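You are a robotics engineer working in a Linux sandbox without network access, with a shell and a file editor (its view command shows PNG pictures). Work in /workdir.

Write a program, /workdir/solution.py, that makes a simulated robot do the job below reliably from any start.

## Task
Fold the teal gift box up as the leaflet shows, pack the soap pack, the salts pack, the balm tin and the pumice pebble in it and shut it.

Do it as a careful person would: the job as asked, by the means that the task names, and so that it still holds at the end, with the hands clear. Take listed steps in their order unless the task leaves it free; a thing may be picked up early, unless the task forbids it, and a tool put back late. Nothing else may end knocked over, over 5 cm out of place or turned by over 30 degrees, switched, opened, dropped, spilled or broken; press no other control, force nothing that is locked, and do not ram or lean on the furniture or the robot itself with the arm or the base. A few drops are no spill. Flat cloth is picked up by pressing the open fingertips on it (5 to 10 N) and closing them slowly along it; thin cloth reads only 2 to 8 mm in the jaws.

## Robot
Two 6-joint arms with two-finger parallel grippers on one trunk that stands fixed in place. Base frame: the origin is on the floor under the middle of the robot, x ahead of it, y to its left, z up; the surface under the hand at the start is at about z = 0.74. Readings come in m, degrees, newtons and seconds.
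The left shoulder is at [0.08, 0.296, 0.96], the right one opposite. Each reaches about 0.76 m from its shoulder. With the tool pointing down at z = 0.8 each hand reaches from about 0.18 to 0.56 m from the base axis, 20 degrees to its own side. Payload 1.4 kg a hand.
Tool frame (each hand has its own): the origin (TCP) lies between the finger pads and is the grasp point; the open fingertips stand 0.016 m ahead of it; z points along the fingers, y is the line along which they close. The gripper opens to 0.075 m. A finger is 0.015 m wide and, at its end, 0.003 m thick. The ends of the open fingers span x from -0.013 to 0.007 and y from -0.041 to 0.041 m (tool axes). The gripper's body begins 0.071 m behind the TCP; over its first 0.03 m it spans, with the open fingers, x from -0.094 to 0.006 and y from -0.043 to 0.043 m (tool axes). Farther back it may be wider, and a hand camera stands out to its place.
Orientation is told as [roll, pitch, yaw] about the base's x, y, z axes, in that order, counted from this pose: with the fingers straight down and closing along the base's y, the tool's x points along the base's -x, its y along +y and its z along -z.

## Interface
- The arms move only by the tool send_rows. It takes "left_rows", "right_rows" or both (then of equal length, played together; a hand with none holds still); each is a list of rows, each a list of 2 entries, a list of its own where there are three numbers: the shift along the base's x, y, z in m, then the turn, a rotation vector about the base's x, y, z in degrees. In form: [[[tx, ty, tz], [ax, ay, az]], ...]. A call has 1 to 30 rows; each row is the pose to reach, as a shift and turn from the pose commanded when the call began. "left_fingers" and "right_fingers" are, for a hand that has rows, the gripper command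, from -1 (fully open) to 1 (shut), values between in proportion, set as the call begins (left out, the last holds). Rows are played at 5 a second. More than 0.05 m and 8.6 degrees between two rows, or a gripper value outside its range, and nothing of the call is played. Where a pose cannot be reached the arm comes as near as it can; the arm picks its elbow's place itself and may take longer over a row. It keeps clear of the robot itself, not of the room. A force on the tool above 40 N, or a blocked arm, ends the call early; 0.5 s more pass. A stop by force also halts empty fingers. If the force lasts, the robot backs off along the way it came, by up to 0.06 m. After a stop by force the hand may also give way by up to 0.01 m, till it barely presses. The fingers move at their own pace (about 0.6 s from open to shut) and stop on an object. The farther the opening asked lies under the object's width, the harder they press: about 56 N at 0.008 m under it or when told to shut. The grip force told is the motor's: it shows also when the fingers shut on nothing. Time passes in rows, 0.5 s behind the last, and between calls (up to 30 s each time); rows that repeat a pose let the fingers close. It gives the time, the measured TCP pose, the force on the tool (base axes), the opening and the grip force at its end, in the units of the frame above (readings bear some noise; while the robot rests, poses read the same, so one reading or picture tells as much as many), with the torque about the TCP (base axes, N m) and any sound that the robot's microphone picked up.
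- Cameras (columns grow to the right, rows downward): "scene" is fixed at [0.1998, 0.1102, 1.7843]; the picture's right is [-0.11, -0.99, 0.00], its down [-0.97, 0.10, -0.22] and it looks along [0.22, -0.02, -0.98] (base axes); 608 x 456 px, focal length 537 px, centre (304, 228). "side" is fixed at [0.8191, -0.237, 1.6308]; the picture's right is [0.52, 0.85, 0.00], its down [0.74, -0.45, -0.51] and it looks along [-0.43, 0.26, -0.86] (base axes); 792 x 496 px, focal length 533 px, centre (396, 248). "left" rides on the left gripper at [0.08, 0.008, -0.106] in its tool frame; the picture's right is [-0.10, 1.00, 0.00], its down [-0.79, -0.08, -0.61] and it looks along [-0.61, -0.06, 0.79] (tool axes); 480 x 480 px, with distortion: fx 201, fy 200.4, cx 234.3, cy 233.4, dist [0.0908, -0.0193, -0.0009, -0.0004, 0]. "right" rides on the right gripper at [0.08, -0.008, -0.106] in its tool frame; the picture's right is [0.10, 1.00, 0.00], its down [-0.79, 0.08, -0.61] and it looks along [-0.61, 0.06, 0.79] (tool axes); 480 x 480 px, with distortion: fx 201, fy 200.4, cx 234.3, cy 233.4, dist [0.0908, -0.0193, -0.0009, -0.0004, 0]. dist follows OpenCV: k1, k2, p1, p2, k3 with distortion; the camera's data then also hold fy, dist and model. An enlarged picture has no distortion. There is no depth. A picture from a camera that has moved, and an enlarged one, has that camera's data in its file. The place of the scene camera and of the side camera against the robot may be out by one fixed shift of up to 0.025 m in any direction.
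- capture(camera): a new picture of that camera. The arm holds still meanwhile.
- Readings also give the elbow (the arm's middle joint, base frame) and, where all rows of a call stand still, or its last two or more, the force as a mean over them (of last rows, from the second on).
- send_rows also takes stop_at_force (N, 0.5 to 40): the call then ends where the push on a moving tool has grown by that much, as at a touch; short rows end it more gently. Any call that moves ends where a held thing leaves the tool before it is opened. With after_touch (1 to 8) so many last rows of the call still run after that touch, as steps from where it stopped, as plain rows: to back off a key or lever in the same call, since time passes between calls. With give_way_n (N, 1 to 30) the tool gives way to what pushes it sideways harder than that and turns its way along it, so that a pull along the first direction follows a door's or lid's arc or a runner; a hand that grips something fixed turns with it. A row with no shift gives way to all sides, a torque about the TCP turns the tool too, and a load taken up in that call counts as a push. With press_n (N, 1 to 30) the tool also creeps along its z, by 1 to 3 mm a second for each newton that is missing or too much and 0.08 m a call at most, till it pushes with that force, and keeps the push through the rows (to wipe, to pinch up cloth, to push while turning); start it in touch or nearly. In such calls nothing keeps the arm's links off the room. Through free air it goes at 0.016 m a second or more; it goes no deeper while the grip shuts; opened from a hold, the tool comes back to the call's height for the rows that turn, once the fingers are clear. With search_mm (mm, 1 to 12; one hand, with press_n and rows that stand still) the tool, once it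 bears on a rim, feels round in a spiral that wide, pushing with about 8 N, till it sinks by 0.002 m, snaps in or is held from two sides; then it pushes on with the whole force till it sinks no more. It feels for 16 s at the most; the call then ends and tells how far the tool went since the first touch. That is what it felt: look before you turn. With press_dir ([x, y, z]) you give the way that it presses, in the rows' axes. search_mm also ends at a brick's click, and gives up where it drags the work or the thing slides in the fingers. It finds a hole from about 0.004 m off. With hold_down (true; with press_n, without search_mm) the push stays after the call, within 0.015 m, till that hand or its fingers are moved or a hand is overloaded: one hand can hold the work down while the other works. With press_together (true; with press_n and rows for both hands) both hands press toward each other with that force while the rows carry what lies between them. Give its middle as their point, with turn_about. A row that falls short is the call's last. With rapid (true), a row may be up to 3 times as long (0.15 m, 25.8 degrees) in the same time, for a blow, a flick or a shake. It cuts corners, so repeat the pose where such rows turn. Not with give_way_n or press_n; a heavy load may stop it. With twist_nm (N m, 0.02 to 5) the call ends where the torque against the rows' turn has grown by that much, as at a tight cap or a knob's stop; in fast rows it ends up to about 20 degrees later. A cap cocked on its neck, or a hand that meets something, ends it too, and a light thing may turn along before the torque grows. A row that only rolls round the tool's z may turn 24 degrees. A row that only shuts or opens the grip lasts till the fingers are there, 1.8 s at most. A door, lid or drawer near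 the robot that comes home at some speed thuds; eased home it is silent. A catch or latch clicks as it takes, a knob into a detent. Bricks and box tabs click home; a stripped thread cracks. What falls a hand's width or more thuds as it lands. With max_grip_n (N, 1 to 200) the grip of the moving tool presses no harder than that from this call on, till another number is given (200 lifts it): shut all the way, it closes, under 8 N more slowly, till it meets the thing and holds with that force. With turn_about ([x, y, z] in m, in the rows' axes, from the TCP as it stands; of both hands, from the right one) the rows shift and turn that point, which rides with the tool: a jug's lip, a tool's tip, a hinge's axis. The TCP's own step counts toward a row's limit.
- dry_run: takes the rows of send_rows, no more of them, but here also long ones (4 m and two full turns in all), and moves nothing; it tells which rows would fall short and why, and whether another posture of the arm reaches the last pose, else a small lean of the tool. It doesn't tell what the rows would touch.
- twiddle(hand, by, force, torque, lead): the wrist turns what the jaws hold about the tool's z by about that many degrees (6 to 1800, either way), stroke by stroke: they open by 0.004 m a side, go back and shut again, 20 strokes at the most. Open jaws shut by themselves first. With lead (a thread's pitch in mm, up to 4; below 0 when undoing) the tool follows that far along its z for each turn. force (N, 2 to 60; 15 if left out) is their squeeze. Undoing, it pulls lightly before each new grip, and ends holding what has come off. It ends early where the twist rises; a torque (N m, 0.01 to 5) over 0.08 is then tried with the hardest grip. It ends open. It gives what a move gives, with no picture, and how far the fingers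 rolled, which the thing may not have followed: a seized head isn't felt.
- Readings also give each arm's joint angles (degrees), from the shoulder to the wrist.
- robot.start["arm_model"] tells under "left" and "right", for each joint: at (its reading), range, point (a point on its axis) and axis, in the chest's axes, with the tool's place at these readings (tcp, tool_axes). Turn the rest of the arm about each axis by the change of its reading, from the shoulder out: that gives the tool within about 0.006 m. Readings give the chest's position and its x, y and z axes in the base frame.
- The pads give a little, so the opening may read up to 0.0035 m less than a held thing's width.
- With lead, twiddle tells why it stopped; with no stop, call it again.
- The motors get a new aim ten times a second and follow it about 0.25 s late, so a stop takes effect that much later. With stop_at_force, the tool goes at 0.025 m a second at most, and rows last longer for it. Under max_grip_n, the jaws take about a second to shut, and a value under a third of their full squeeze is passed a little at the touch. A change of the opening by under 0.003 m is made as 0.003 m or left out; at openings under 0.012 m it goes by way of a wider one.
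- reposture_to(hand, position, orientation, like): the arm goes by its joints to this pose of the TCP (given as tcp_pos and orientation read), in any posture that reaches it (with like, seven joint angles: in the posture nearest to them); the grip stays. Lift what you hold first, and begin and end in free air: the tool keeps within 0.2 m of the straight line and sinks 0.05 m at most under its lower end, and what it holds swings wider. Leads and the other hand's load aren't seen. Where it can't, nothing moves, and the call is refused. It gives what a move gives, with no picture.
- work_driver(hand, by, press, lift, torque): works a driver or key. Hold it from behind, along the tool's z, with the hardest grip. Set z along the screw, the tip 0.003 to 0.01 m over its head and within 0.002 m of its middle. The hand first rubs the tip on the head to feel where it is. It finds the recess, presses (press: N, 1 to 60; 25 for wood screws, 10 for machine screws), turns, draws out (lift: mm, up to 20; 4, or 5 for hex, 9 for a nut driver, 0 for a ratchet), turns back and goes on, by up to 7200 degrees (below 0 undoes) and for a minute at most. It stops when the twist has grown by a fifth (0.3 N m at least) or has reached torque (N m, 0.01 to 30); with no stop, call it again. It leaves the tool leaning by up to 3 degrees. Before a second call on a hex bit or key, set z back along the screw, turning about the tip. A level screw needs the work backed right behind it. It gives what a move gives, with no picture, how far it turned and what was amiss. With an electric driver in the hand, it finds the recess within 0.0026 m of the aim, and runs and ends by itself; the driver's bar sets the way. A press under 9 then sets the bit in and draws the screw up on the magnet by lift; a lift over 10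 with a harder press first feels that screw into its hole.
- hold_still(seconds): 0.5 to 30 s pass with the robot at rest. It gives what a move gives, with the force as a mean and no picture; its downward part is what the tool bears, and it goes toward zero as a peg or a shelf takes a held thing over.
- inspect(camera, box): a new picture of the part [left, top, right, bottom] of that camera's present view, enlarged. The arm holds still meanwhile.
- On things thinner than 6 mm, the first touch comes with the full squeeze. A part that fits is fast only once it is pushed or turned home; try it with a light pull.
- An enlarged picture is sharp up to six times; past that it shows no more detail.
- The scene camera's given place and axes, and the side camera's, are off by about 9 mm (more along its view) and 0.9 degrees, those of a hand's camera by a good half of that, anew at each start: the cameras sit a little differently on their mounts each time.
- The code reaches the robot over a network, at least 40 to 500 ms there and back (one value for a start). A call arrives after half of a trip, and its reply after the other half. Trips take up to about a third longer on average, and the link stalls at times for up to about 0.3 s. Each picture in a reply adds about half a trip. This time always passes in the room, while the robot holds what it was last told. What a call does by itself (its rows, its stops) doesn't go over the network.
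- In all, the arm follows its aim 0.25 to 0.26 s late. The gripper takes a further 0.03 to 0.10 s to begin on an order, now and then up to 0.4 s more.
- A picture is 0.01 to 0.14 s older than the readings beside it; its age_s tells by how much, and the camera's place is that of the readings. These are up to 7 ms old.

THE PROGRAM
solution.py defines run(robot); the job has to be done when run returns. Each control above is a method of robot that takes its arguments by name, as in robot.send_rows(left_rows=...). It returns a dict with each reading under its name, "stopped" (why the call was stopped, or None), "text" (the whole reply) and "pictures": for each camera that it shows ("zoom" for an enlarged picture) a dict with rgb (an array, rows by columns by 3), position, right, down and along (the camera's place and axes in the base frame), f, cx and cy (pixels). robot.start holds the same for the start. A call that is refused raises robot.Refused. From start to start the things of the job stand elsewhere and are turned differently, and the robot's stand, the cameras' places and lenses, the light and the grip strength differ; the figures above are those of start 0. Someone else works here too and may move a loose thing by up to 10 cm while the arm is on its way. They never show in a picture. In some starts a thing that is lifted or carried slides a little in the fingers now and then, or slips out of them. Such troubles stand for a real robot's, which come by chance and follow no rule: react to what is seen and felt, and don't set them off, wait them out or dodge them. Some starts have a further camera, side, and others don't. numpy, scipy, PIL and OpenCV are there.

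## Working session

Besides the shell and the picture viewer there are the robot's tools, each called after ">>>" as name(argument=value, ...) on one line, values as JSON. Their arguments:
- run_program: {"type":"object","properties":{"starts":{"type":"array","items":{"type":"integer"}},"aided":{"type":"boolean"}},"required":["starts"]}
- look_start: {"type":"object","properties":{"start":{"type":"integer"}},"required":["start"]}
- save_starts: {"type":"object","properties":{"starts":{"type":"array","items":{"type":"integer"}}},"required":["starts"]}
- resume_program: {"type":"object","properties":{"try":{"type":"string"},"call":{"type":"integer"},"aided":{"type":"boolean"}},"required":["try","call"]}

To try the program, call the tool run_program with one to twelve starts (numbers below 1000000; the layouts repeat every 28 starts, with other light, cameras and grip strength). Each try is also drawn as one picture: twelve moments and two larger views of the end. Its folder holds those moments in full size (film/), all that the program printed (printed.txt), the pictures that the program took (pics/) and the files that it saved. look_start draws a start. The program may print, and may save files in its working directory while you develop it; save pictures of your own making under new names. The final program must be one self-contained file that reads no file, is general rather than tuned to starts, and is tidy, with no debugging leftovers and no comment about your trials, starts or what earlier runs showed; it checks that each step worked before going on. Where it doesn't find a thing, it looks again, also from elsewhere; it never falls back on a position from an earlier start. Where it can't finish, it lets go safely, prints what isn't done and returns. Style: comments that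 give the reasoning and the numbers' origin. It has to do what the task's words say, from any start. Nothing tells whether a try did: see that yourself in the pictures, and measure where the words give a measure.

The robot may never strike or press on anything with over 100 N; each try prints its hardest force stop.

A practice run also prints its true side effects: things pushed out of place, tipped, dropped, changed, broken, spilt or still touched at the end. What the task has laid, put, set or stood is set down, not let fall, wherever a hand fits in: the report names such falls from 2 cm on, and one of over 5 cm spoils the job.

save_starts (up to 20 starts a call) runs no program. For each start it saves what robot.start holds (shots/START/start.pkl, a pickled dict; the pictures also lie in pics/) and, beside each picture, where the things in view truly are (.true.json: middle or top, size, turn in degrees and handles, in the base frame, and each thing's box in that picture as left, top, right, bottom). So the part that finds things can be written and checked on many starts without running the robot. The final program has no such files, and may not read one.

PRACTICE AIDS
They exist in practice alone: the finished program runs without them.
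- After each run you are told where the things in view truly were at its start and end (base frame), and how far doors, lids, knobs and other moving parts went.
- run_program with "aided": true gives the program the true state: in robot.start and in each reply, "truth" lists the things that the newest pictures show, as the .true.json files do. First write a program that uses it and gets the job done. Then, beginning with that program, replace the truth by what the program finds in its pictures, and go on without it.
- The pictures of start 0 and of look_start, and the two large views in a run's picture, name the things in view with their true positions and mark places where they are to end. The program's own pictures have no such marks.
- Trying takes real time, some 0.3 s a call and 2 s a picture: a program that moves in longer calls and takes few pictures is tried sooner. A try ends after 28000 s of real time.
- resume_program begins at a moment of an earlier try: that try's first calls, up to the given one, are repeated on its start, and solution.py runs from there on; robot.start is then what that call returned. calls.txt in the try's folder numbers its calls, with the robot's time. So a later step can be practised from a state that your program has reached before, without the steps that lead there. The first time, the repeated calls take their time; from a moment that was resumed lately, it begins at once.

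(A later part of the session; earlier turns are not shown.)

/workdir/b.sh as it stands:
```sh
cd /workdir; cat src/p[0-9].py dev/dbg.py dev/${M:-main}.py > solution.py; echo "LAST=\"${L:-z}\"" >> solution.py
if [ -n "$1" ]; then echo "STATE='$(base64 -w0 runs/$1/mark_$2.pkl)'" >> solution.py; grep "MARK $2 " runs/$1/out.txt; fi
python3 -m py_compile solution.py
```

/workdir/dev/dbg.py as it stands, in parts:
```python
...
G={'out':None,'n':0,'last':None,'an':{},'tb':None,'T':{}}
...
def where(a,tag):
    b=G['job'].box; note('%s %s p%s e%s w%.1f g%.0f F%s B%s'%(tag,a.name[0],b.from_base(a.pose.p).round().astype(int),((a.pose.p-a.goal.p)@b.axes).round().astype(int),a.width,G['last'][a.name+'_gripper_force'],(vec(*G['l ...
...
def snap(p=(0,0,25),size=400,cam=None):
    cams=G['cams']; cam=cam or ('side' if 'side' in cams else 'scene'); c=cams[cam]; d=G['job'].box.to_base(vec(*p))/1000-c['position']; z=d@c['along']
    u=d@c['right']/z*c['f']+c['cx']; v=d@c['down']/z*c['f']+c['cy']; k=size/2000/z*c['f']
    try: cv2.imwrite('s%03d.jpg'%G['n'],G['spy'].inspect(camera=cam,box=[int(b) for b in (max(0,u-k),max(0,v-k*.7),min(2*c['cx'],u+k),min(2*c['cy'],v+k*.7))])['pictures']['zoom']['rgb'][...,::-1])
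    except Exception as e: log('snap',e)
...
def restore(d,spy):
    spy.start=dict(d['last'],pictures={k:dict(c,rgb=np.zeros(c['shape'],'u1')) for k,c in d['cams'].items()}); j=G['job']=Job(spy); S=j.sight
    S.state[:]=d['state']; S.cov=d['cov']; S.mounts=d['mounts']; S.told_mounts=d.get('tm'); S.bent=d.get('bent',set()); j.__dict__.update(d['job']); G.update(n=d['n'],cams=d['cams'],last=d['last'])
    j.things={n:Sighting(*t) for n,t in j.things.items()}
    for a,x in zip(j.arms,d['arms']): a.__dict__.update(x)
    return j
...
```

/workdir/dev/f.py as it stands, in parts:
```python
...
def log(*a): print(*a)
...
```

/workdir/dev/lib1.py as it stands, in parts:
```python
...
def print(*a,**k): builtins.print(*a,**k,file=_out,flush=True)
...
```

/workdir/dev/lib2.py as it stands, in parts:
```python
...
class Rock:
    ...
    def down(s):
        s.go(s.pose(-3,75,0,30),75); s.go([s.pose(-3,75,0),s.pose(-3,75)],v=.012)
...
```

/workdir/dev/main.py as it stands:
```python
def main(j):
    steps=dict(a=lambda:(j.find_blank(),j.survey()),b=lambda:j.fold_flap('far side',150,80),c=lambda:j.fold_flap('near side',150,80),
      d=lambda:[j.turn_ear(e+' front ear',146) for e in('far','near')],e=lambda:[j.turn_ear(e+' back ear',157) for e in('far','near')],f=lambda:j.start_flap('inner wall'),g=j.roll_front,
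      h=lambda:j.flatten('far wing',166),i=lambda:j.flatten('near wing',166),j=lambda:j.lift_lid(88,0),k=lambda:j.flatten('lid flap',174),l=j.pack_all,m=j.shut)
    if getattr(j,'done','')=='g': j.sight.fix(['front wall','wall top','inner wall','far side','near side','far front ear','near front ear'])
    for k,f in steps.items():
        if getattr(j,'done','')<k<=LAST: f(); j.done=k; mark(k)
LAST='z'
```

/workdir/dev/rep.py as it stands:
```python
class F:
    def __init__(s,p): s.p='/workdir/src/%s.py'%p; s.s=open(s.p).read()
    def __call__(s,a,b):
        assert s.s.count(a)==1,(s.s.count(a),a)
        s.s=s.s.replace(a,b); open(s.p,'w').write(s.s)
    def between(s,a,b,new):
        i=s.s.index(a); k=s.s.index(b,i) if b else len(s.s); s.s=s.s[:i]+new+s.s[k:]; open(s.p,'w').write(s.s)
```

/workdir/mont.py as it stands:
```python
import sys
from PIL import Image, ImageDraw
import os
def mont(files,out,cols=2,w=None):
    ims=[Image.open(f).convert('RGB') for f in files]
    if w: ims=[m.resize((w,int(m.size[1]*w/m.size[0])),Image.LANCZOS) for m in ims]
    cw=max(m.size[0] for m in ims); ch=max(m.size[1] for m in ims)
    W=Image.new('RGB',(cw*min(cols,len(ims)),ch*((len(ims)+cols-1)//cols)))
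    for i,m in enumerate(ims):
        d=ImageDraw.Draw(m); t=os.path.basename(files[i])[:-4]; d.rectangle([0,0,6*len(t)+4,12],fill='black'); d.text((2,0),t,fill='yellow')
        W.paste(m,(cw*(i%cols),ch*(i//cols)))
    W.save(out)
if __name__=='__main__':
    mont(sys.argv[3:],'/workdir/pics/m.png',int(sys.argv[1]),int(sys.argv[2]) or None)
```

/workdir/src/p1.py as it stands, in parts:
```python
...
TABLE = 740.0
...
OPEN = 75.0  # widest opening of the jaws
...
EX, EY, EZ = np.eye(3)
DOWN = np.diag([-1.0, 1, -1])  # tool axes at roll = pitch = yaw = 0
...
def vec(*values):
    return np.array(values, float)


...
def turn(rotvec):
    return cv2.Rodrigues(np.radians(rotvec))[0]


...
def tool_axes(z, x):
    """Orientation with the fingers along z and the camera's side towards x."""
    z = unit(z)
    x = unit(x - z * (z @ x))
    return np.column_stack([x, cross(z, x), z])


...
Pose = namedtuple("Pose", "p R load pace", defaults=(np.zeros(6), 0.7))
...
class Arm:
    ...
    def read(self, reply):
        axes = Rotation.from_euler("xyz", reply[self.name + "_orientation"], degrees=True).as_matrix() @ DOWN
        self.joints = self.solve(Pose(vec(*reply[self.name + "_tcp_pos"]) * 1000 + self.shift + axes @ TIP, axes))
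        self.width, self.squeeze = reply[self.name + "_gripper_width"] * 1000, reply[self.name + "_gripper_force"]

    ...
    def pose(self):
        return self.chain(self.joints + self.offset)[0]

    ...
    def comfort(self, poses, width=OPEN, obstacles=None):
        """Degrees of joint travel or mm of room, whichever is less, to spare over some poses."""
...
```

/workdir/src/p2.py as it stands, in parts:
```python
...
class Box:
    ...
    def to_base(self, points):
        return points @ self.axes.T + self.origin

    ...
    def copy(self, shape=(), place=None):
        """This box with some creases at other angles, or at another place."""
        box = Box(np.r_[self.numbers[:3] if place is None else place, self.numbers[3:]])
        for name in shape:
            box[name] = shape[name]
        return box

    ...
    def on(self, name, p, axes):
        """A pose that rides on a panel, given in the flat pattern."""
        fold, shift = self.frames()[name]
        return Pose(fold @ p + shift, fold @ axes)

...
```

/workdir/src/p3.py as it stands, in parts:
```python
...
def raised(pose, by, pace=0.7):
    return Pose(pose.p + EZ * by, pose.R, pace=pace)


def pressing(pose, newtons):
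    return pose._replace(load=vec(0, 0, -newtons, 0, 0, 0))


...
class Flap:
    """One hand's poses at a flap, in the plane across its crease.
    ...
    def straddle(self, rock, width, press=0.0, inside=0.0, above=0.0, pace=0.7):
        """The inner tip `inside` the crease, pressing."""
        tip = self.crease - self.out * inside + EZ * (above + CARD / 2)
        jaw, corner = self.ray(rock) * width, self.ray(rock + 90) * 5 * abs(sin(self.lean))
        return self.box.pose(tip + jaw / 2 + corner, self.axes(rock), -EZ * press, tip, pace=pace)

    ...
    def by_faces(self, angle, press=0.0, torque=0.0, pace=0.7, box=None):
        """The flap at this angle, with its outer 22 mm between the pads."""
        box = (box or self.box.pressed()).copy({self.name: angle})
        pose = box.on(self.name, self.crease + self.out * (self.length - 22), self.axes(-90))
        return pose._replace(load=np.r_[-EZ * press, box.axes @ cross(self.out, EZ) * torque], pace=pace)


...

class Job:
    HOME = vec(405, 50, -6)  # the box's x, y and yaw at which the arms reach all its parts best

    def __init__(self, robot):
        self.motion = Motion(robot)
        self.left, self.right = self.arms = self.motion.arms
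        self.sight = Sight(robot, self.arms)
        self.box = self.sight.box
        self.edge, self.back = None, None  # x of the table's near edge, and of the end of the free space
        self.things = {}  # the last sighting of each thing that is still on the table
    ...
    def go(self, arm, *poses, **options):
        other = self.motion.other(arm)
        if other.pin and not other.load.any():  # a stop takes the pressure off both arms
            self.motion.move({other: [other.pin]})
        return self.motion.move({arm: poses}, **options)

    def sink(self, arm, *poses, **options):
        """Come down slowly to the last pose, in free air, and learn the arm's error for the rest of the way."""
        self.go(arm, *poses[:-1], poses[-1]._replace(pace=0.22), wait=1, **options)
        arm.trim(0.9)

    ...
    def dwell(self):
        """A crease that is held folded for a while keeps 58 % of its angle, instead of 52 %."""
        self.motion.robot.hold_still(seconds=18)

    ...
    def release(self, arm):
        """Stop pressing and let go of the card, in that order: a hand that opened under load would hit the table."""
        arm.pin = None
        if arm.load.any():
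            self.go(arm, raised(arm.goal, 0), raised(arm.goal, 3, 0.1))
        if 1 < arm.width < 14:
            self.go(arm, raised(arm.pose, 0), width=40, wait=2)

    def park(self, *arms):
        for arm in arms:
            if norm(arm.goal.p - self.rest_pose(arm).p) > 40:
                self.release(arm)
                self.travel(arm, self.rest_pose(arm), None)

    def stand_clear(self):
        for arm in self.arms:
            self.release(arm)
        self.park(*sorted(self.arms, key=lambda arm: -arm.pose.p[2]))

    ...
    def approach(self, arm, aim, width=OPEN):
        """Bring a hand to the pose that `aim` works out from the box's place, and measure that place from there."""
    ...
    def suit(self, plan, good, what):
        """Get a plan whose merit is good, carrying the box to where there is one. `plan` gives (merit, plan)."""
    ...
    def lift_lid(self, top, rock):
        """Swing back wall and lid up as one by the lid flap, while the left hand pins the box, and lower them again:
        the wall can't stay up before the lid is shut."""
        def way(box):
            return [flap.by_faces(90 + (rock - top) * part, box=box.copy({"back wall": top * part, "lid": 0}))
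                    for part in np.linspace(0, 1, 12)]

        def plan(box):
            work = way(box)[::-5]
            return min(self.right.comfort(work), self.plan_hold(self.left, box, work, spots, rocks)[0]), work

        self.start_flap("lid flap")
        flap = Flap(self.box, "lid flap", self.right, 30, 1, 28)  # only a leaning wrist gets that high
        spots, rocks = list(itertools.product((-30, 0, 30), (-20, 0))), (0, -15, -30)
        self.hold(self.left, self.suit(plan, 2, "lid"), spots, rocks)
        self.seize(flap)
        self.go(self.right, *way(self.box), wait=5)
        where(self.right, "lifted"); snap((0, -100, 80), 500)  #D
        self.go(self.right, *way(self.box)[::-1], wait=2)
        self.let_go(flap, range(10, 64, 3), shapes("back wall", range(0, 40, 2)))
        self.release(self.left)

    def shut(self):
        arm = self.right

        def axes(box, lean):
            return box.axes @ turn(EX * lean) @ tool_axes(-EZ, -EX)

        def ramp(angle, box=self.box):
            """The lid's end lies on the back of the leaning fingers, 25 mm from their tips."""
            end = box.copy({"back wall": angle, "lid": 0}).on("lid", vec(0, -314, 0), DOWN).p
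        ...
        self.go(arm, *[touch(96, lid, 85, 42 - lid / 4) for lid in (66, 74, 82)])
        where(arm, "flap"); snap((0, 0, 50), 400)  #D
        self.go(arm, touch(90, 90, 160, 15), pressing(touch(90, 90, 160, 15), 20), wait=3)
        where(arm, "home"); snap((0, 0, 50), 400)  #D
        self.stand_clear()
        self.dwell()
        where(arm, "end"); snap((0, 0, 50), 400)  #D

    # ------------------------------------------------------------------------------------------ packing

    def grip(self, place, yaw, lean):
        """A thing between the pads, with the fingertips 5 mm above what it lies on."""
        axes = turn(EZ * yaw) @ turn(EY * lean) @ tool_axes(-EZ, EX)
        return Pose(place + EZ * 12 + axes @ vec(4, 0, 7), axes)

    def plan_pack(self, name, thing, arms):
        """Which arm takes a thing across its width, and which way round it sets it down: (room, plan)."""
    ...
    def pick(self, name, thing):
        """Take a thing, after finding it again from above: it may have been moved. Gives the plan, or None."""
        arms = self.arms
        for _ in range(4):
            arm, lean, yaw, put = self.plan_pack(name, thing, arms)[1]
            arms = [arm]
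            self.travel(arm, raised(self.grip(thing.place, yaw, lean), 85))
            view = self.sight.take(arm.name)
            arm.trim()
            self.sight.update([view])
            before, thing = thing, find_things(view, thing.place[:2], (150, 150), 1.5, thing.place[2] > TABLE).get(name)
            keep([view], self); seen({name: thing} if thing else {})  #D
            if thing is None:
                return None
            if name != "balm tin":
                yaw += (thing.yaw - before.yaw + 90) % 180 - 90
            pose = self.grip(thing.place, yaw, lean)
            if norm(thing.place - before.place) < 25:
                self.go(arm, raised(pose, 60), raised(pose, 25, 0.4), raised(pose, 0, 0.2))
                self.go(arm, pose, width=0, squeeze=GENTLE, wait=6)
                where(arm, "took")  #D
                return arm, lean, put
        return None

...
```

```bash
cd /workdir && cat dev/o.py; cat > dev/l1.py <<'E'
exec(open('/workdir/dev/o.py').read())
class R: pass
spy=R(); j=restore(pickle.load(open('runs/070_start0/mark_i.pkl','rb')),spy)
a=j.right
def way(flap,box,top=88,rock=0): return [flap.by_faces(90 + (rock - top) * part, box=box.copy({"back wall": top * part, "lid": 0})) for part in np.linspace(0, 1, 12)]
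print(a.offset,a.shift)
for place in (j.box.numbers[:3],(406,50,-6),(406,85,-6),(430,85,-13),(434,50,0)):
    box=j.box.copy(place=place); print(place)
    for along,facing,lean in itertools.product((30,0,-30),(1,-1),(0,14,28)):
        f=Flap(box,'lid flap',a,along,facing,lean)
        c=a.comfort(way(f,box)); h=[a.comfort([f.straddle(0,OPEN,0,25,up)]) for up in (0,15,30,50,70)]
        if c>-3: print('  ',along,facing,lean,'%.0f'%c,np.round(h))
E
python3 dev/l1.py
```

```text
import pickle,time,sys,os
for f in ('src/p1','src/p2','src/p3','dev/dbg'):
    if os.path.exists(f'/workdir/{f}.py'): exec(compile(open(f'/workdir/{f}.py').read(),f'/workdir/{f}.py','exec'))
class Fake: pass
r=Fake(); r.start=pickle.load(open('/workdir/shots/0/start.pkl','rb')); m=Motion(r)
[ 0.2 -0.8  0.7 -1.  -0.6 -2.2] [-4.7  2.6 -3. ]
[462.3  81.3 -23. ]
   30 1 28 3 [-2. -2. -2. -1. -1.]
   0 1 28 5 [26. 26. 26. 26. 26.]
   -30 1 28 3 [35. 36. 36. 38. 40.]
(406, 50, -6)
   30 1 14 9 [40. 41. 42. 43. 45.]
   30 1 28 23 [22. 22. 22. 22. 22.]
   0 1 14 6 [47. 48. 49. 51. 53.]
   0 1 28 24 [31. 32. 33. 35. 37.]
   -30 1 14 2 [55. 56. 57. 58. 55.]
   -30 1 28 23 [39. 39. 40. 42. 44.]
(406, 85, -6)
   30 1 14 5 [41. 42. 43. 44. 47.]
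   30 1 28 20 [21. 22. 22. 22. 22.]
   0 1 14 1 [49. 49. 50. 52. 54.]
   0 1 28 20 [33. 34. 35. 36. 38.]
   -30 1 28 18 [40. 41. 42. 43. 45.]
(430, 85, -13)
   30 1 14 0 [32. 32. 32. 32. 37.]
   30 1 28 13 [10. 10. 10. 10. 10.]
   0 1 28 14 [31. 32. 33. 35. 37.]
   -30 1 28 13 [37. 38. 39. 41. 42.]
(434, 50, 0)
   30 1 14 6 [56. 56. 57. 59. 55.]
   30 1 28 26 [39. 40. 41. 42. 44.]
   0 1 14 0 [64. 63. 60. 56. 52.]
   0 1 28 25 [47. 47. 48. 49. 51.]
   -30 1 28 22 [55. 55. 56. 57. 59.]
```

```bash
cd /workdir && cat > /tmp/e.py <<'E'
exec(open('/workdir/dev/rep.py').read())
rep=F('p3')
rep('''Flap(self.box, "lid flap", self.right, 30, 1, 28)''','''Flap(self.box, "lid flap", self.right, 0, 1, 28)''')
rep('''                self.go(arm, raised(pose, 60), raised(pose, 25, 0.4), raised(pose, 0, 0.2))
''','''                self.sink(arm, raised(pose, 55), raised(pose, 30))
                self.go(arm, raised(pose, 24, 0.1), raised(pose, 0, 0.2))
''')
E
python3 /tmp/e.py; L=m ./b.sh 070_start0 i; sed -i 's/ | tr -s/ | sed -E "s, [a-zA-Z]+\\?\/[-0-9]+,,g" | tr -s/' o.sh; cat o.sh
```

```text
MARK i 454 T1067 [462.  81. -23.]
cd /workdir/runs; n=$(ls | sort -V | tail -1 | cut -c1-3); for d in ${n}_*; do echo "== $d"; sed -n "/${1:-.}/,\$p" $d/out.txt | sed -E "s, [a-zA-Z]+\?/[-0-9]+,,g" | tr -s ' ' | grep -Ev "${2:-XXXX}"; done
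```

>>> resume_program(try="070_start0", call=454, aided=true)

```text
start 0: the program ran to its end; ended at 1417 s after 148 calls; force stops 1, the hardest at 40 N; side effects: none; picture: runs/071_start0/film.png
truly, at the start (base frame, m): teal gift box middle [0.386, 0.062, 0.741], turned -159.0 degrees; soap pack middle [0.326, 0.433, 0.751], turned -120.0 degrees; teal gift box inside top [0.387, 0.061, 0.743], turned -159.0 degrees; salts pack middle [0.531, -0.302, 0.751], turned -141.0 degrees; balm tin middle [0.316, -0.292, 0.75], turned 1.0 degrees; pumice pebble middle [0.446, 0.416, 0.751], turned 67.0 degrees; teal gift box inner wall middle [0.325, 0.221, 0.741], turned to 0.0 degrees (shut 90.0, open 0.0); teal gift box right back ear middle [0.311, -0.091, 0.741], turned to 0.0 degrees (shut 90.0, open 0.0); teal gift box wall top middle [0.335, 0.196, 0.741], turned to -0.0 degrees (shut 90.0, open 0.0); teal gift box front wall middle [0.344, 0.17, 0.741], turned to -0.0 degrees (shut 90.0, open 0.0); teal gift box right lid wing middle [0.361, -0.194, 0.741], turned to 0.0 degrees (shut 90.0, open 0.0); teal gift box back wall middle [0.428, -0.046, 0.741], turned to -0.0 degrees (shut 90.0, open 0.0); teal gift box right side middle [0.269, 0.017, 0.741], turned to 0.0 degrees (shut 90.0, open 0.0); teal gift box left front ear middle [0.461, 0.217, 0.741], turned to -0.0 degrees (shut 90.0, open 0.0); teal gift box right front ear middle [0.227, 0.126, 0.741], turned to -0.0 degrees (shut 90.0, open 0.0); teal gift box lid middle [0.468, -0.149, 0.741], turned to 0.0 degrees (shut 90.0, open 0.0)
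truly, at the end (base frame, m): teal gift box middle [0.438, 0.122, 0.741], turned 168.0 degrees; soap pack middle [0.501, 0.143, 0.754], turned 165.0 degrees; teal gift box inside top [0.438, 0.12, 0.743], turned 168.0 degrees; salts pack middle [0.473, 0.085, 0.754], turned 166.0 degrees; balm tin middle [0.4, 0.101, 0.753], turned 42.0 degrees; pumice pebble middle [0.42, 0.163, 0.754], turned -15.0 degrees; teal gift box right front ear middle [0.385, 0.223, 0.766], turned to 89.6 degrees (shut 90.0, open 0.0); teal gift box wall top middle [0.456, 0.208, 0.79], turned to 87.6 degrees (shut 90.0, open 0.0); teal gift box front wall middle [0.457, 0.212, 0.766], turned to 89.4 degrees (shut 90.0, open 0.0); teal gift box inner wall middle [0.455, 0.205, 0.766], turned to 91.6 degrees (shut 90.0, open 0.0); teal gift box right side middle [0.339, 0.142, 0.766], turned to 89.2 degrees (shut 90.0, open 0.0); teal gift box right lid wing middle [0.326, 0.045, 0.867], turned to 98.1 degrees (shut 90.0, open 0.0)
truly, parts that move: teal gift box inner wall turns from 90 (shut) to 0 (open) degrees: 0 at the start, 0 to 91.6 on the way, 91.6 at the end; teal gift box right back ear turns from 90 (shut) to 0 (open) degrees: 0 at the start, 0 to 92 on the way, 92 at the end; teal gift box wall top turns from 90 (shut) to 0 (open) degrees: -0 at the start, -0 to 89.6 on the way, 87.6 at the end; teal gift box front wall turns from 90 (shut) to 0 (open) degrees: -0 at the start, -0 to 89.9 on the way, 89.4 at the end; teal gift box right lid wing turns from 90 (shut) to 0 (open) degrees: 0 at the start, 0 to 163.5 on the way, 98.1 at the end; teal gift box back wall turns from 90 (shut) to 0 (open) degrees: -0 at the start, -1.4 to 90.6 on the way, 90.6 at the end; teal gift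 box right side turns from 90 (shut) to 0 (open) degrees: 0 at the start, 0 to 89.3 on the way, 89.2 at the end; teal gift box left front ear turns from 90 (shut) to 0 (open) degrees: -0 at the start, -0 to 89.6 on the way, 89.6 at the end
solution.py:780: RuntimeWarning: overflow encountered in multiply
  return cv2.distanceTransform(mask.astype(np.uint8), cv2.DIST_L2, 5) * step
```

```bash
cd /workdir; ./o.sh | cut -c1-170
```

```text
== 071_start0
459 flap lid flap right c[ 0. -312.6] f[-1. 0.] lean 28 0..40 fw89/90 wt90/90 iw90/90 fs89/90 ffe90/90 fbe93/93 ns89/90 nfe90/90 nbe92/92
465 up w14 g1 t0 I(-1 9) lf69/51 nbe92/91 nW98/100
466 grasp w2 g56 t-0 I(-2 20) l2/-0 lf86/51
467 lifted r p[ 2 -106 235] e[ 2 -6 -6] w2.2 g55 F[ -5 -13 -8] B[ 6 -3 0] bw80/0 l8/-0 lf5/51 fbe93/93
473 free B[ 5 -2 0] bw5/4 lf44/44
MARK j 474 T1111 [462. 80. -23.]
475 flap lid flap right c[ 40. -312.6] f[-1. 0.] lean 0 0..34 fs89/90 fW97/97 nW98/99
481 up w14 g2 t-1 I(-3 7) bw6/5 lf67/44
482 grasp w2 g56 t-1 I(-3 20) lf86/44 nbe92/91
483 over w2 g56 t33 I(-10 5) lf123/44
488 free B[ 5 -2 0] lf65/66
494 flat w57 g0 t30 I(-41 -1) iw90/90 lf86/66
495 flat w43 g0 t40 I(-42 -1) lf112/66
496 flat w25 g0 t40 I(-40 -1) lf139/66
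497 flat w12 g5 t15 I(-39 -1) lf172/66
502 flattened B[ 6 -2 0] lf104/103 nfe90/90 nbe92/92
MARK k 502 T1179 [468. 92. -23.]
505 things pu[-7 1 0] so[-5 2 0] sa[-7 6 0] ba[-5 2 60] fw89/90 wt90/90 iw90/90
505 pack balm tin 3.05011440564469 
507 things ba[-5 0 78] bw8/7 fbe93/93 nbe92/92
510 took r p[ 3 -413 3] e[-1 0 -2] w50.4 g14 F[1 0 4] B[ 6 -2 0] 
511 brought r p[-46 -37 71] e[-1 -1 1] w50.2 g12 F[ -5 -14 -1] B[ 6 -2 0] fw89/90 iw90/90 fs89/90
513 put r p[-45 -33 12] e[0 3 6] w50.2 g12 F[1 2 3] B[ 5 -2 0] nbe92/91
518 things pu[-7 1 0] so[-5 2 -1] sa[-7 5 2] lf104/105 fW97/97 nW98/99
518 pack pumice pebble 2.810475485014747 
520 things pu[-8 3 0] fs89/90 nbe92/91
523 took l p[-155 285 5] e[1 0 0] w43.7 g9 F[-2 0 3] B[ 5 -2 0] bw8/6
525 brought l p[-48 33 69] e[-1 -3 -2] w43.7 g10 F[-12 0 0] B[ 5 -2 0] fbe93/93 nW98/99
527 put l p[-45 32 8] e[ 2 -4 2] w43.7 g10 F[2 1 6] B[ 5 -2 0] 
532 things so[-5 2 0] sa[-7 5 2] lf104/105 fW97/97
532 pack salts pack 1.1774414974289344 
534 things sa[-6 1 2] bw8/7 fs89/90 fbe93/93 nbe92/91
537 took r p[ 208 -345 5] e[2 1 1] w45.4 g14 F[-2 -1 5] B[ 5 -2 0] 
538 brought r p[ 36 -32 69] e[-7 4 -2] w45.4 g13 F[ -6 -15 -2] B[ 5 -2 0] fw89/90 iw90/90
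540 put r p[ 38 -31 10] e[-5 5 5] w45.4 g14 F[-1 0 6] B[ 5 -2 0] nbe92/94
545 things so[-5 2 1] lf104/105 nW98/99
545 pack soap pack -0.5478222777181914 
547 things so[-8 4 1] nbe92/94
550 took l p[-275 257 2] e[-1 0 -2] w49.9 g12 F[ 2 -1 5] B[ 5 -2 0] 
551 brought l p[38 34 71] e[-3 -2 1] w49.9 g13 F[-12 0 -2] B[ 5 -2 0] bw8/6 fs89/90 fbe93/93
553 put l p[41 33 7] e[ 0 -3 1] w49.9 g12 F[1 0 3] B[ 5 -2 0] nbe92/95
558 things lf104/104 fW97/97 nW98/99
MARK l 558 T1311 [469. 92. -23.]
558 flap lid flap right c[ -40. -312.6] f[-1. 0.] lean 0 0..45 
564 up w14 g0 t-0 I(-5 7) bw3/6 l-2/-0 lf96/105 fs89/90 fbe93/93 nbe92/95
565 grasp w2 g56 t0 I(-0 19) bw6/6 lf86/105
567 carried [429. 47.2 -16.3] to [406 50 -13] B[ 6 -1 0] bw6/4 lf85/86 nbe91/93
569 carried [406.3 48.3 -13. ] to [406 50 -13] B[ 6 -1 0] lf86/87
573 free B[ 6 -1 0] lf86/63
580 pinched l p[ 1 88 30] e[1 0 0] w9.1 g33 F[3 0 9] B[ 6 -3 0] fw90/90 wt89/90 iw91/90 bw6/5 nfe90/90
 >> 584 row 8 (right): 40 N 
584 up r p[ 0 -317 6] e[0 0 0] w0.0 g0 F[-3 2 1] B[ 6 -1 0] lf86/87 fW97/97 nW98/99
587 broken r p[ -3 -32 177] e[-3 -9 -6] w0.0 g0 F[-6 -6 -2] B[6 0 0] l24/-0
593 wings r p[ -1 -16 85] e[-1 -6 -1] w0.0 g0 F[-5 -7 2] B[6 0 0] wt88/90 bw91/4 l65/-0 fbe93/93 nbe91/91
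595 flap r p[ -1 -10 70] e[-1 -8 15] w0.0 g1 F[ -6 -11 8] B[6 0 0] iw92/90 l76/-0 nbe92/91
597 home r p[ 4 65 64] e[ 4 -4 12] w0.0 g0 F[-2 -7 25] B[30 75 1] lf85/87
601 end r p[ -15 -551 198] e[ 0 -6 -2] w0.0 g0 F[ 5 -2 3] B[32 74 1] fw89/90 nfe90/90
MARK m 602 T1398 [406. 48. -13.]
```

```bash
cd /workdir; python3 mont.py 3 520 runs/071_start0/s5*.jpg runs/071_start0/s6*.jpg; ls runs/071_start0/s*.jpg
```

```text
runs/071_start0/s467.jpg
runs/071_start0/s584.jpg
runs/071_start0/s587.jpg
runs/071_start0/s593.jpg
runs/071_start0/s595.jpg
runs/071_start0/s597.jpg
runs/071_start0/s601.jpg
```

View /workdir/pics/m.png

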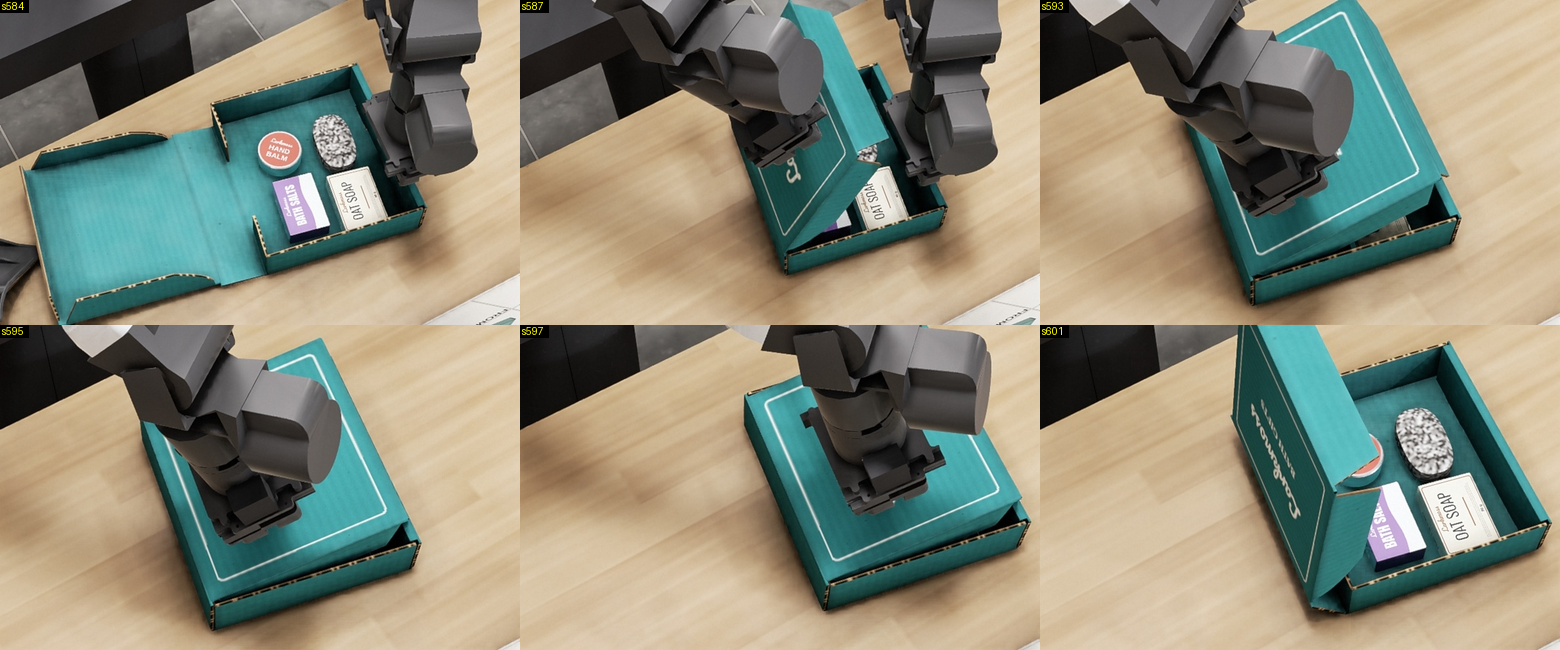

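```bash
cd /workdir && cat > /tmp/e.py <<'E'
exec(open('/workdir/dev/rep.py').read())
rep=F('p3')
rep('''class Job:
''','''class Lid:
    """The hands' poses for shutting the lid. The right hand pushes it with closed fingers."""

    def __init__(self, box):
        self.box = box

    def axes(self, rock, lean=0.0):
        return self.box.axes @ turn(EX * rock) @ turn(EY * -lean) @ tool_axes(-EZ, -EX)

    def point(self, wall, lid, along):
        """On the lid's outside, so far from its crease."""
        return self.box.copy({"back wall": wall, "lid": lid}).on("lid", vec(0, -139.5 - along, -1), DOWN).p

    def ramp(self, wall, reach=25.0):
        """The lid's end lies on the back of the leaning fingers, so far from their tips."""
        axes = self.axes(np.interp(wall, (20, 90), (55, 42)))
        return Pose(self.point(wall, 0, 174) + axes @ vec(0, -8, reach), axes, pace=0.45)

    def touch(self, wall, lid, along, press=0.0):
        """The fingertips on the lid; they stand more upright as it comes down."""
        return pressing(Pose(self.point(wall, lid, along), self.axes(42 - lid / 4 - press / 2), pace=0.25), press)

    def wall(self, above):
        """The left hand holds the front wall."""
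        return self.box.pose(vec(0, 88, 30 + above), tool_axes(-EZ, -EX), pace=0.3)

    def tuck(self, y, push=0.0, above=0.0):
        """The left hand's closed fingertips, just above the front wall."""
        return Pose(self.box.to_base(vec(0, y, 62 + above)), self.axes(-32, 12), np.r_[self.box.axes @ EY * -push, 0, 0, 0], 0.4)


class Job:
''')
rep.between('    def shut(self):','    # ------------------------------------------------------------------------------------------ packing','''    def plan_shut(self, box):
        lid = Lid(box)
        right = [lid.ramp(8), lid.ramp(60), lid.ramp(90), lid.touch(90, 28, 150), lid.touch(90, 90, 140, 20)]
        return min(self.right.comfort(right), self.left.comfort([lid.wall(0), lid.wall(50), lid.tuck(125), lid.tuck(75)])), lid

    def raise_lid(self, lid):
        """While the left hand holds the box, the right one slips under the lid's end and lifts it past upright."""
        arm, helper = self.right, self.left
        self.park(arm)
        self.approach(helper, lambda: lid.wall(45), 36)
        self.sink(helper, lid.wall(35), lid.wall(5))
        self.go(helper, lid.wall(0), width=0, squeeze=30, wait=3)
        helper.pin = pressing(lid.wall(0), 5)
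        where(helper, "pinched")  #D

        def under(y, above=0.0):
            gap = lid.point(self.box["back wall"], self.box["lid"], 174)[2] - TABLE
            return Pose(self.box.to_base(vec(0, y, np.clip(gap / 2, 6, 20) + above)), lid.ramp(0).R, pace=0.2)

        self.approach(arm, lambda: under(-345, 55), 0)
        self.sink(arm, under(-335, 35), under(-335, 10))
        self.go(arm, under(-328), under(-300), wait=1)
        where(arm, "under")  #D
        self.go(arm, *map(lid.ramp, range(13, 91, 7)))
        where(arm, "up")  #D
        self.go(arm, *[lid.touch(90, angle, 150) for angle in (7, 14, 21, 28)], lid.touch(90, 28, 85))
        where(arm, "broken")  #D
        self.release(helper)
        self.go(helper, lid.wall(40), lid.tuck(150, above=15)._replace(pace=0.7))

    def shut(self):
        arm, helper = self.right, self.left
        lid = self.suit(self.plan_shut, 3, "lid")
        self.raise_lid(lid)
        self.sink(helper, lid.tuck(130, above=20), lid.tuck(125), width=0)
        self.go(arm, *[lid.touch(96, angle, 85) for angle in range(28, 66, 6)], wait=1)
        where(arm, "wings")  #D
        self.go(helper, lid.tuck(92), lid.tuck(80, 2), wait=1)
        where(helper, "tuck"); snap((0, 50, 50), 300)  #D
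        self.go(arm, lid.touch(96, 72, 85, 2), lid.touch(96, 79, 85, 4), wait=2)
        where(arm, "flap"); snap((0, 50, 50), 300)  #D
        self.go(helper, lid.tuck(125))
        self.park(helper)
        for press in (2, 6, 12, 20, 30):
            self.go(arm, lid.touch(93, 87, 90, press), wait=2)
            where(arm, "home %d" % press)  #D
        snap((0, 0, 50), 400)  #D
        self.stand_clear()
        self.dwell()
        where(arm, "end"); snap((0, 0, 50), 400); snap((0, 0, 50), 400, "scene"); log(G["an"])  #D

''')
rep=F('p2')
rep('cv2.distanceTransform(mask.astype(np.uint8), cv2.DIST_L2, 5) * step','cv2.distanceTransform(mask.astype(np.uint8), cv2.DIST_L2, 5).clip(0, 1e3) * step')
E
python3 /tmp/e.py; python3 dev/f.py 0 5 | cut -c1-200;  L=m ./b.sh 071_start0 l
```

```text
{}
0 ok 202 [406.  50. -13.] T681  inner wall(406, 85, -6) lid(406, 50, -13)
{}
5 ok 257 [406.  50.  -6.] T728  far side(406, 50, 0) near side(392, 50, -13) near wing(406, 50, -6)
MARK l 558 T1311 [469.  92. -23.]
```

>>> resume_program(try="071_start0", call=558, aided=true)

```text
start 0: the program ran to its end; ended at 1428 s after 51 calls; force stops 0; side effects: none; picture: runs/072_start0/film.png
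truly, at the start (base frame, m): teal gift box middle [0.386, 0.062, 0.741], turned -159.0 degrees; soap pack middle [0.326, 0.433, 0.751], turned -120.0 degrees; teal gift box inside top [0.387, 0.061, 0.743], turned -159.0 degrees; salts pack middle [0.531, -0.302, 0.751], turned -141.0 degrees; balm tin middle [0.316, -0.292, 0.75], turned 1.0 degrees; pumice pebble middle [0.446, 0.416, 0.751], turned 67.0 degrees; teal gift box inner wall middle [0.325, 0.221, 0.741], turned to 0.0 degrees (shut 90.0, open 0.0); teal gift box right back ear middle [0.311, -0.091, 0.741], turned to 0.0 degrees (shut 90.0, open 0.0); teal gift box wall top middle [0.335, 0.196, 0.741], turned to -0.0 degrees (shut 90.0, open 0.0); teal gift box front wall middle [0.344, 0.17, 0.741], turned to -0.0 degrees (shut 90.0, open 0.0); teal gift box right lid wing middle [0.361, -0.194, 0.741], turned to 0.0 degrees (shut 90.0, open 0.0); teal gift box back wall middle [0.428, -0.046, 0.741], turned to -0.0 degrees (shut 90.0, open 0.0); teal gift box right side middle [0.269, 0.017, 0.741], turned to 0.0 degrees (shut 90.0, open 0.0); teal gift box left front ear middle [0.461, 0.217, 0.741], turned to -0.0 degrees (shut 90.0, open 0.0); teal gift box right front ear middle [0.227, 0.126, 0.741], turned to -0.0 degrees (shut 90.0, open 0.0); teal gift box lid middle [0.468, -0.149, 0.741], turned to 0.0 degrees (shut 90.0, open 0.0)
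truly, at the end (base frame, m): teal gift box middle [0.396, 0.049, 0.741], turned 174.0 degrees; soap pack middle [0.461, 0.073, 0.754], turned 174.0 degrees; teal gift box inside top [0.396, 0.047, 0.743], turned 174.0 degrees; salts pack middle [0.436, 0.015, 0.754], turned 171.0 degrees; balm tin middle [0.367, 0.023, 0.753], turned 48.0 degrees; pumice pebble middle [0.385, 0.087, 0.754], turned -11.0 degrees; teal gift box right front ear middle [0.333, 0.144, 0.766], turned to 89.6 degrees (shut 90.0, open 0.0); teal gift box wall top middle [0.405, 0.137, 0.79], turned to 87.5 degrees (shut 90.0, open 0.0); teal gift box front wall middle [0.406, 0.14, 0.766], turned to 89.4 degrees (shut 90.0, open 0.0); teal gift box inner wall middle [0.405, 0.133, 0.766], turned to 91.6 degrees (shut 90.0, open 0.0)
truly, parts that move: teal gift box inner wall turns from 90 (shut) to 0 (open) degrees: 0 at the start, 0 to 91.6 on the way, 91.6 at the end; teal gift box right back ear turns from 90 (shut) to 0 (open) degrees: 0 at the start, 0 to 91.6 on the way, 91.4 at the end; teal gift box wall top turns from 90 (shut) to 0 (open) degrees: -0 at the start, -0 to 89.5 on the way, 87.5 at the end; teal gift box front wall turns from 90 (shut) to 0 (open) degrees: -0 at the start, -0 to 89.7 on the way, 89.4 at the end; teal gift box right lid wing turns from 90 (shut) to 0 (open) degrees: 0 at the start, 0 to 98.3 on the way, 98.1 at the end; teal gift box back wall turns from 90 (shut) to 0 (open) degrees: -0 at the start, -0 to 90.6 on the way, 90.6 at the end; teal gift box right side turns from 90 (shut) to 0 (open) degrees: 0 at the start, 0 to 89.3 on the way, 89.2 at the end; teal gift box left front ear turns from 90 (shut) to 0 (open) degrees: -0 at the start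, -0 to 89.6 on the way, 89.6 at the end
```

```bash
cd /workdir; ./o.sh | cut -c1-250; d=$(ls -d runs/* | sort -V | tail -1); python3 mont.py 3 480 $d/s[0-9]*.jpg
```

```text
== 072_start0
558 flap lid flap right c[ -40. -312.6] f[-1. 0.] lean 0 0..45
564 up w14 g1 t-0 I(-4 8) iw90/90 bw4/6 l-3/-0 lf96/105 fs89/90 fbe93/93 fW97/96 ns89/90 nbe92/95 nW98/100
565 grasp w2 g56 t0 I(0 19) bw6/6 lf87/105
567 carried [415.7 48.1 -9. ] to [392 50 -6] B[ 5 -1 0] bw6/4 lf86/88 nbe91/93
569 carried [390.3 48.3 -5.9] to [392 50 -6] B[ 6 -2 0] 
573 free B[ 6 -3 0] bw6/5 lf86/63 nbe91/91
579 pinched l p[ 1 88 29] e[ 1 0 -1] w9.4 g20 F[-1 1 5] B[ 6 -2 0] fw90/90 wt89/90 iw91/90 lf86/87 nfe90/90
585 under r p[ 1 -301 9] e[ 1 -1 1] w0.0 g41 F[ 6 -5 -4] B[ 6 -2 0] fW97/97 nW98/99
586 up r p[ -1 -84 198] e[-1 0 -2] w0.0 g41 F[-6 -4 -1] B[ 6 -2 0] l9/-0
587 broken r p[ 2 -56 132] e[ 2 -2 6] w0.0 g41 F[0 0 4] B[ 6 -2 0] bw91/4 l24/-0
592 wings r p[ 0 -8 87] e[ 0 -1 6] w0.0 g41 F[-6 -7 1] B[5 1 0] wt88/90 iw92/90 l65/-0 fbe93/93
593 tuck l p[-2 77 65] e[-2 -3 3] w0.0 g44 F[ 5 2 -2] B[5 1 0] l64/-0 lf92/87
595 flap r p[ 1 -5 64] e[ 1 -3 5] w0.0 g41 F[-3 -5 6] B[5 1 0] l80/-0 lf108/87 ffe90/90
599 home 2 r p[ 1 -4 64] e[ 1 -5 12] w0.0 g41 F[-6 -8 6] B[5 1 0] lf103/87 fs89/90 fbe93/93 ns89/90
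600 home 6 r p[ 1 -4 63] e[ 1 -5 11] w0.0 g41 F[-6 -8 11] B[5 1 0] 
601 home 12 r p[ 0 -5 62] e[ 0 -6 10] w0.0 g41 F[-4 -7 16] B[5 1 0] 
602 home 20 r p[ 0 -5 60] e[ 0 -6 8] w0.0 g41 F[-2 -6 24] B[5 1 0] fw89/90
603 home 30 r p[-2 -8 53] e[-2 -9 1] w0.0 g41 F[-3 -6 31] B[5 1 0] fW98/97 ns89/90
607 end r p[ -64 -541 204] e[ 2 -3 4] w0.0 g41 F[ 5 -3 2] B[6 1 0] nfe90/90
{'near front ear': 89.6, 'wall top': 87.5, 'front wall': 89.4, 'inner wall': 91.6}
MARK m 609 T1408 [390. 48. -6.]
```

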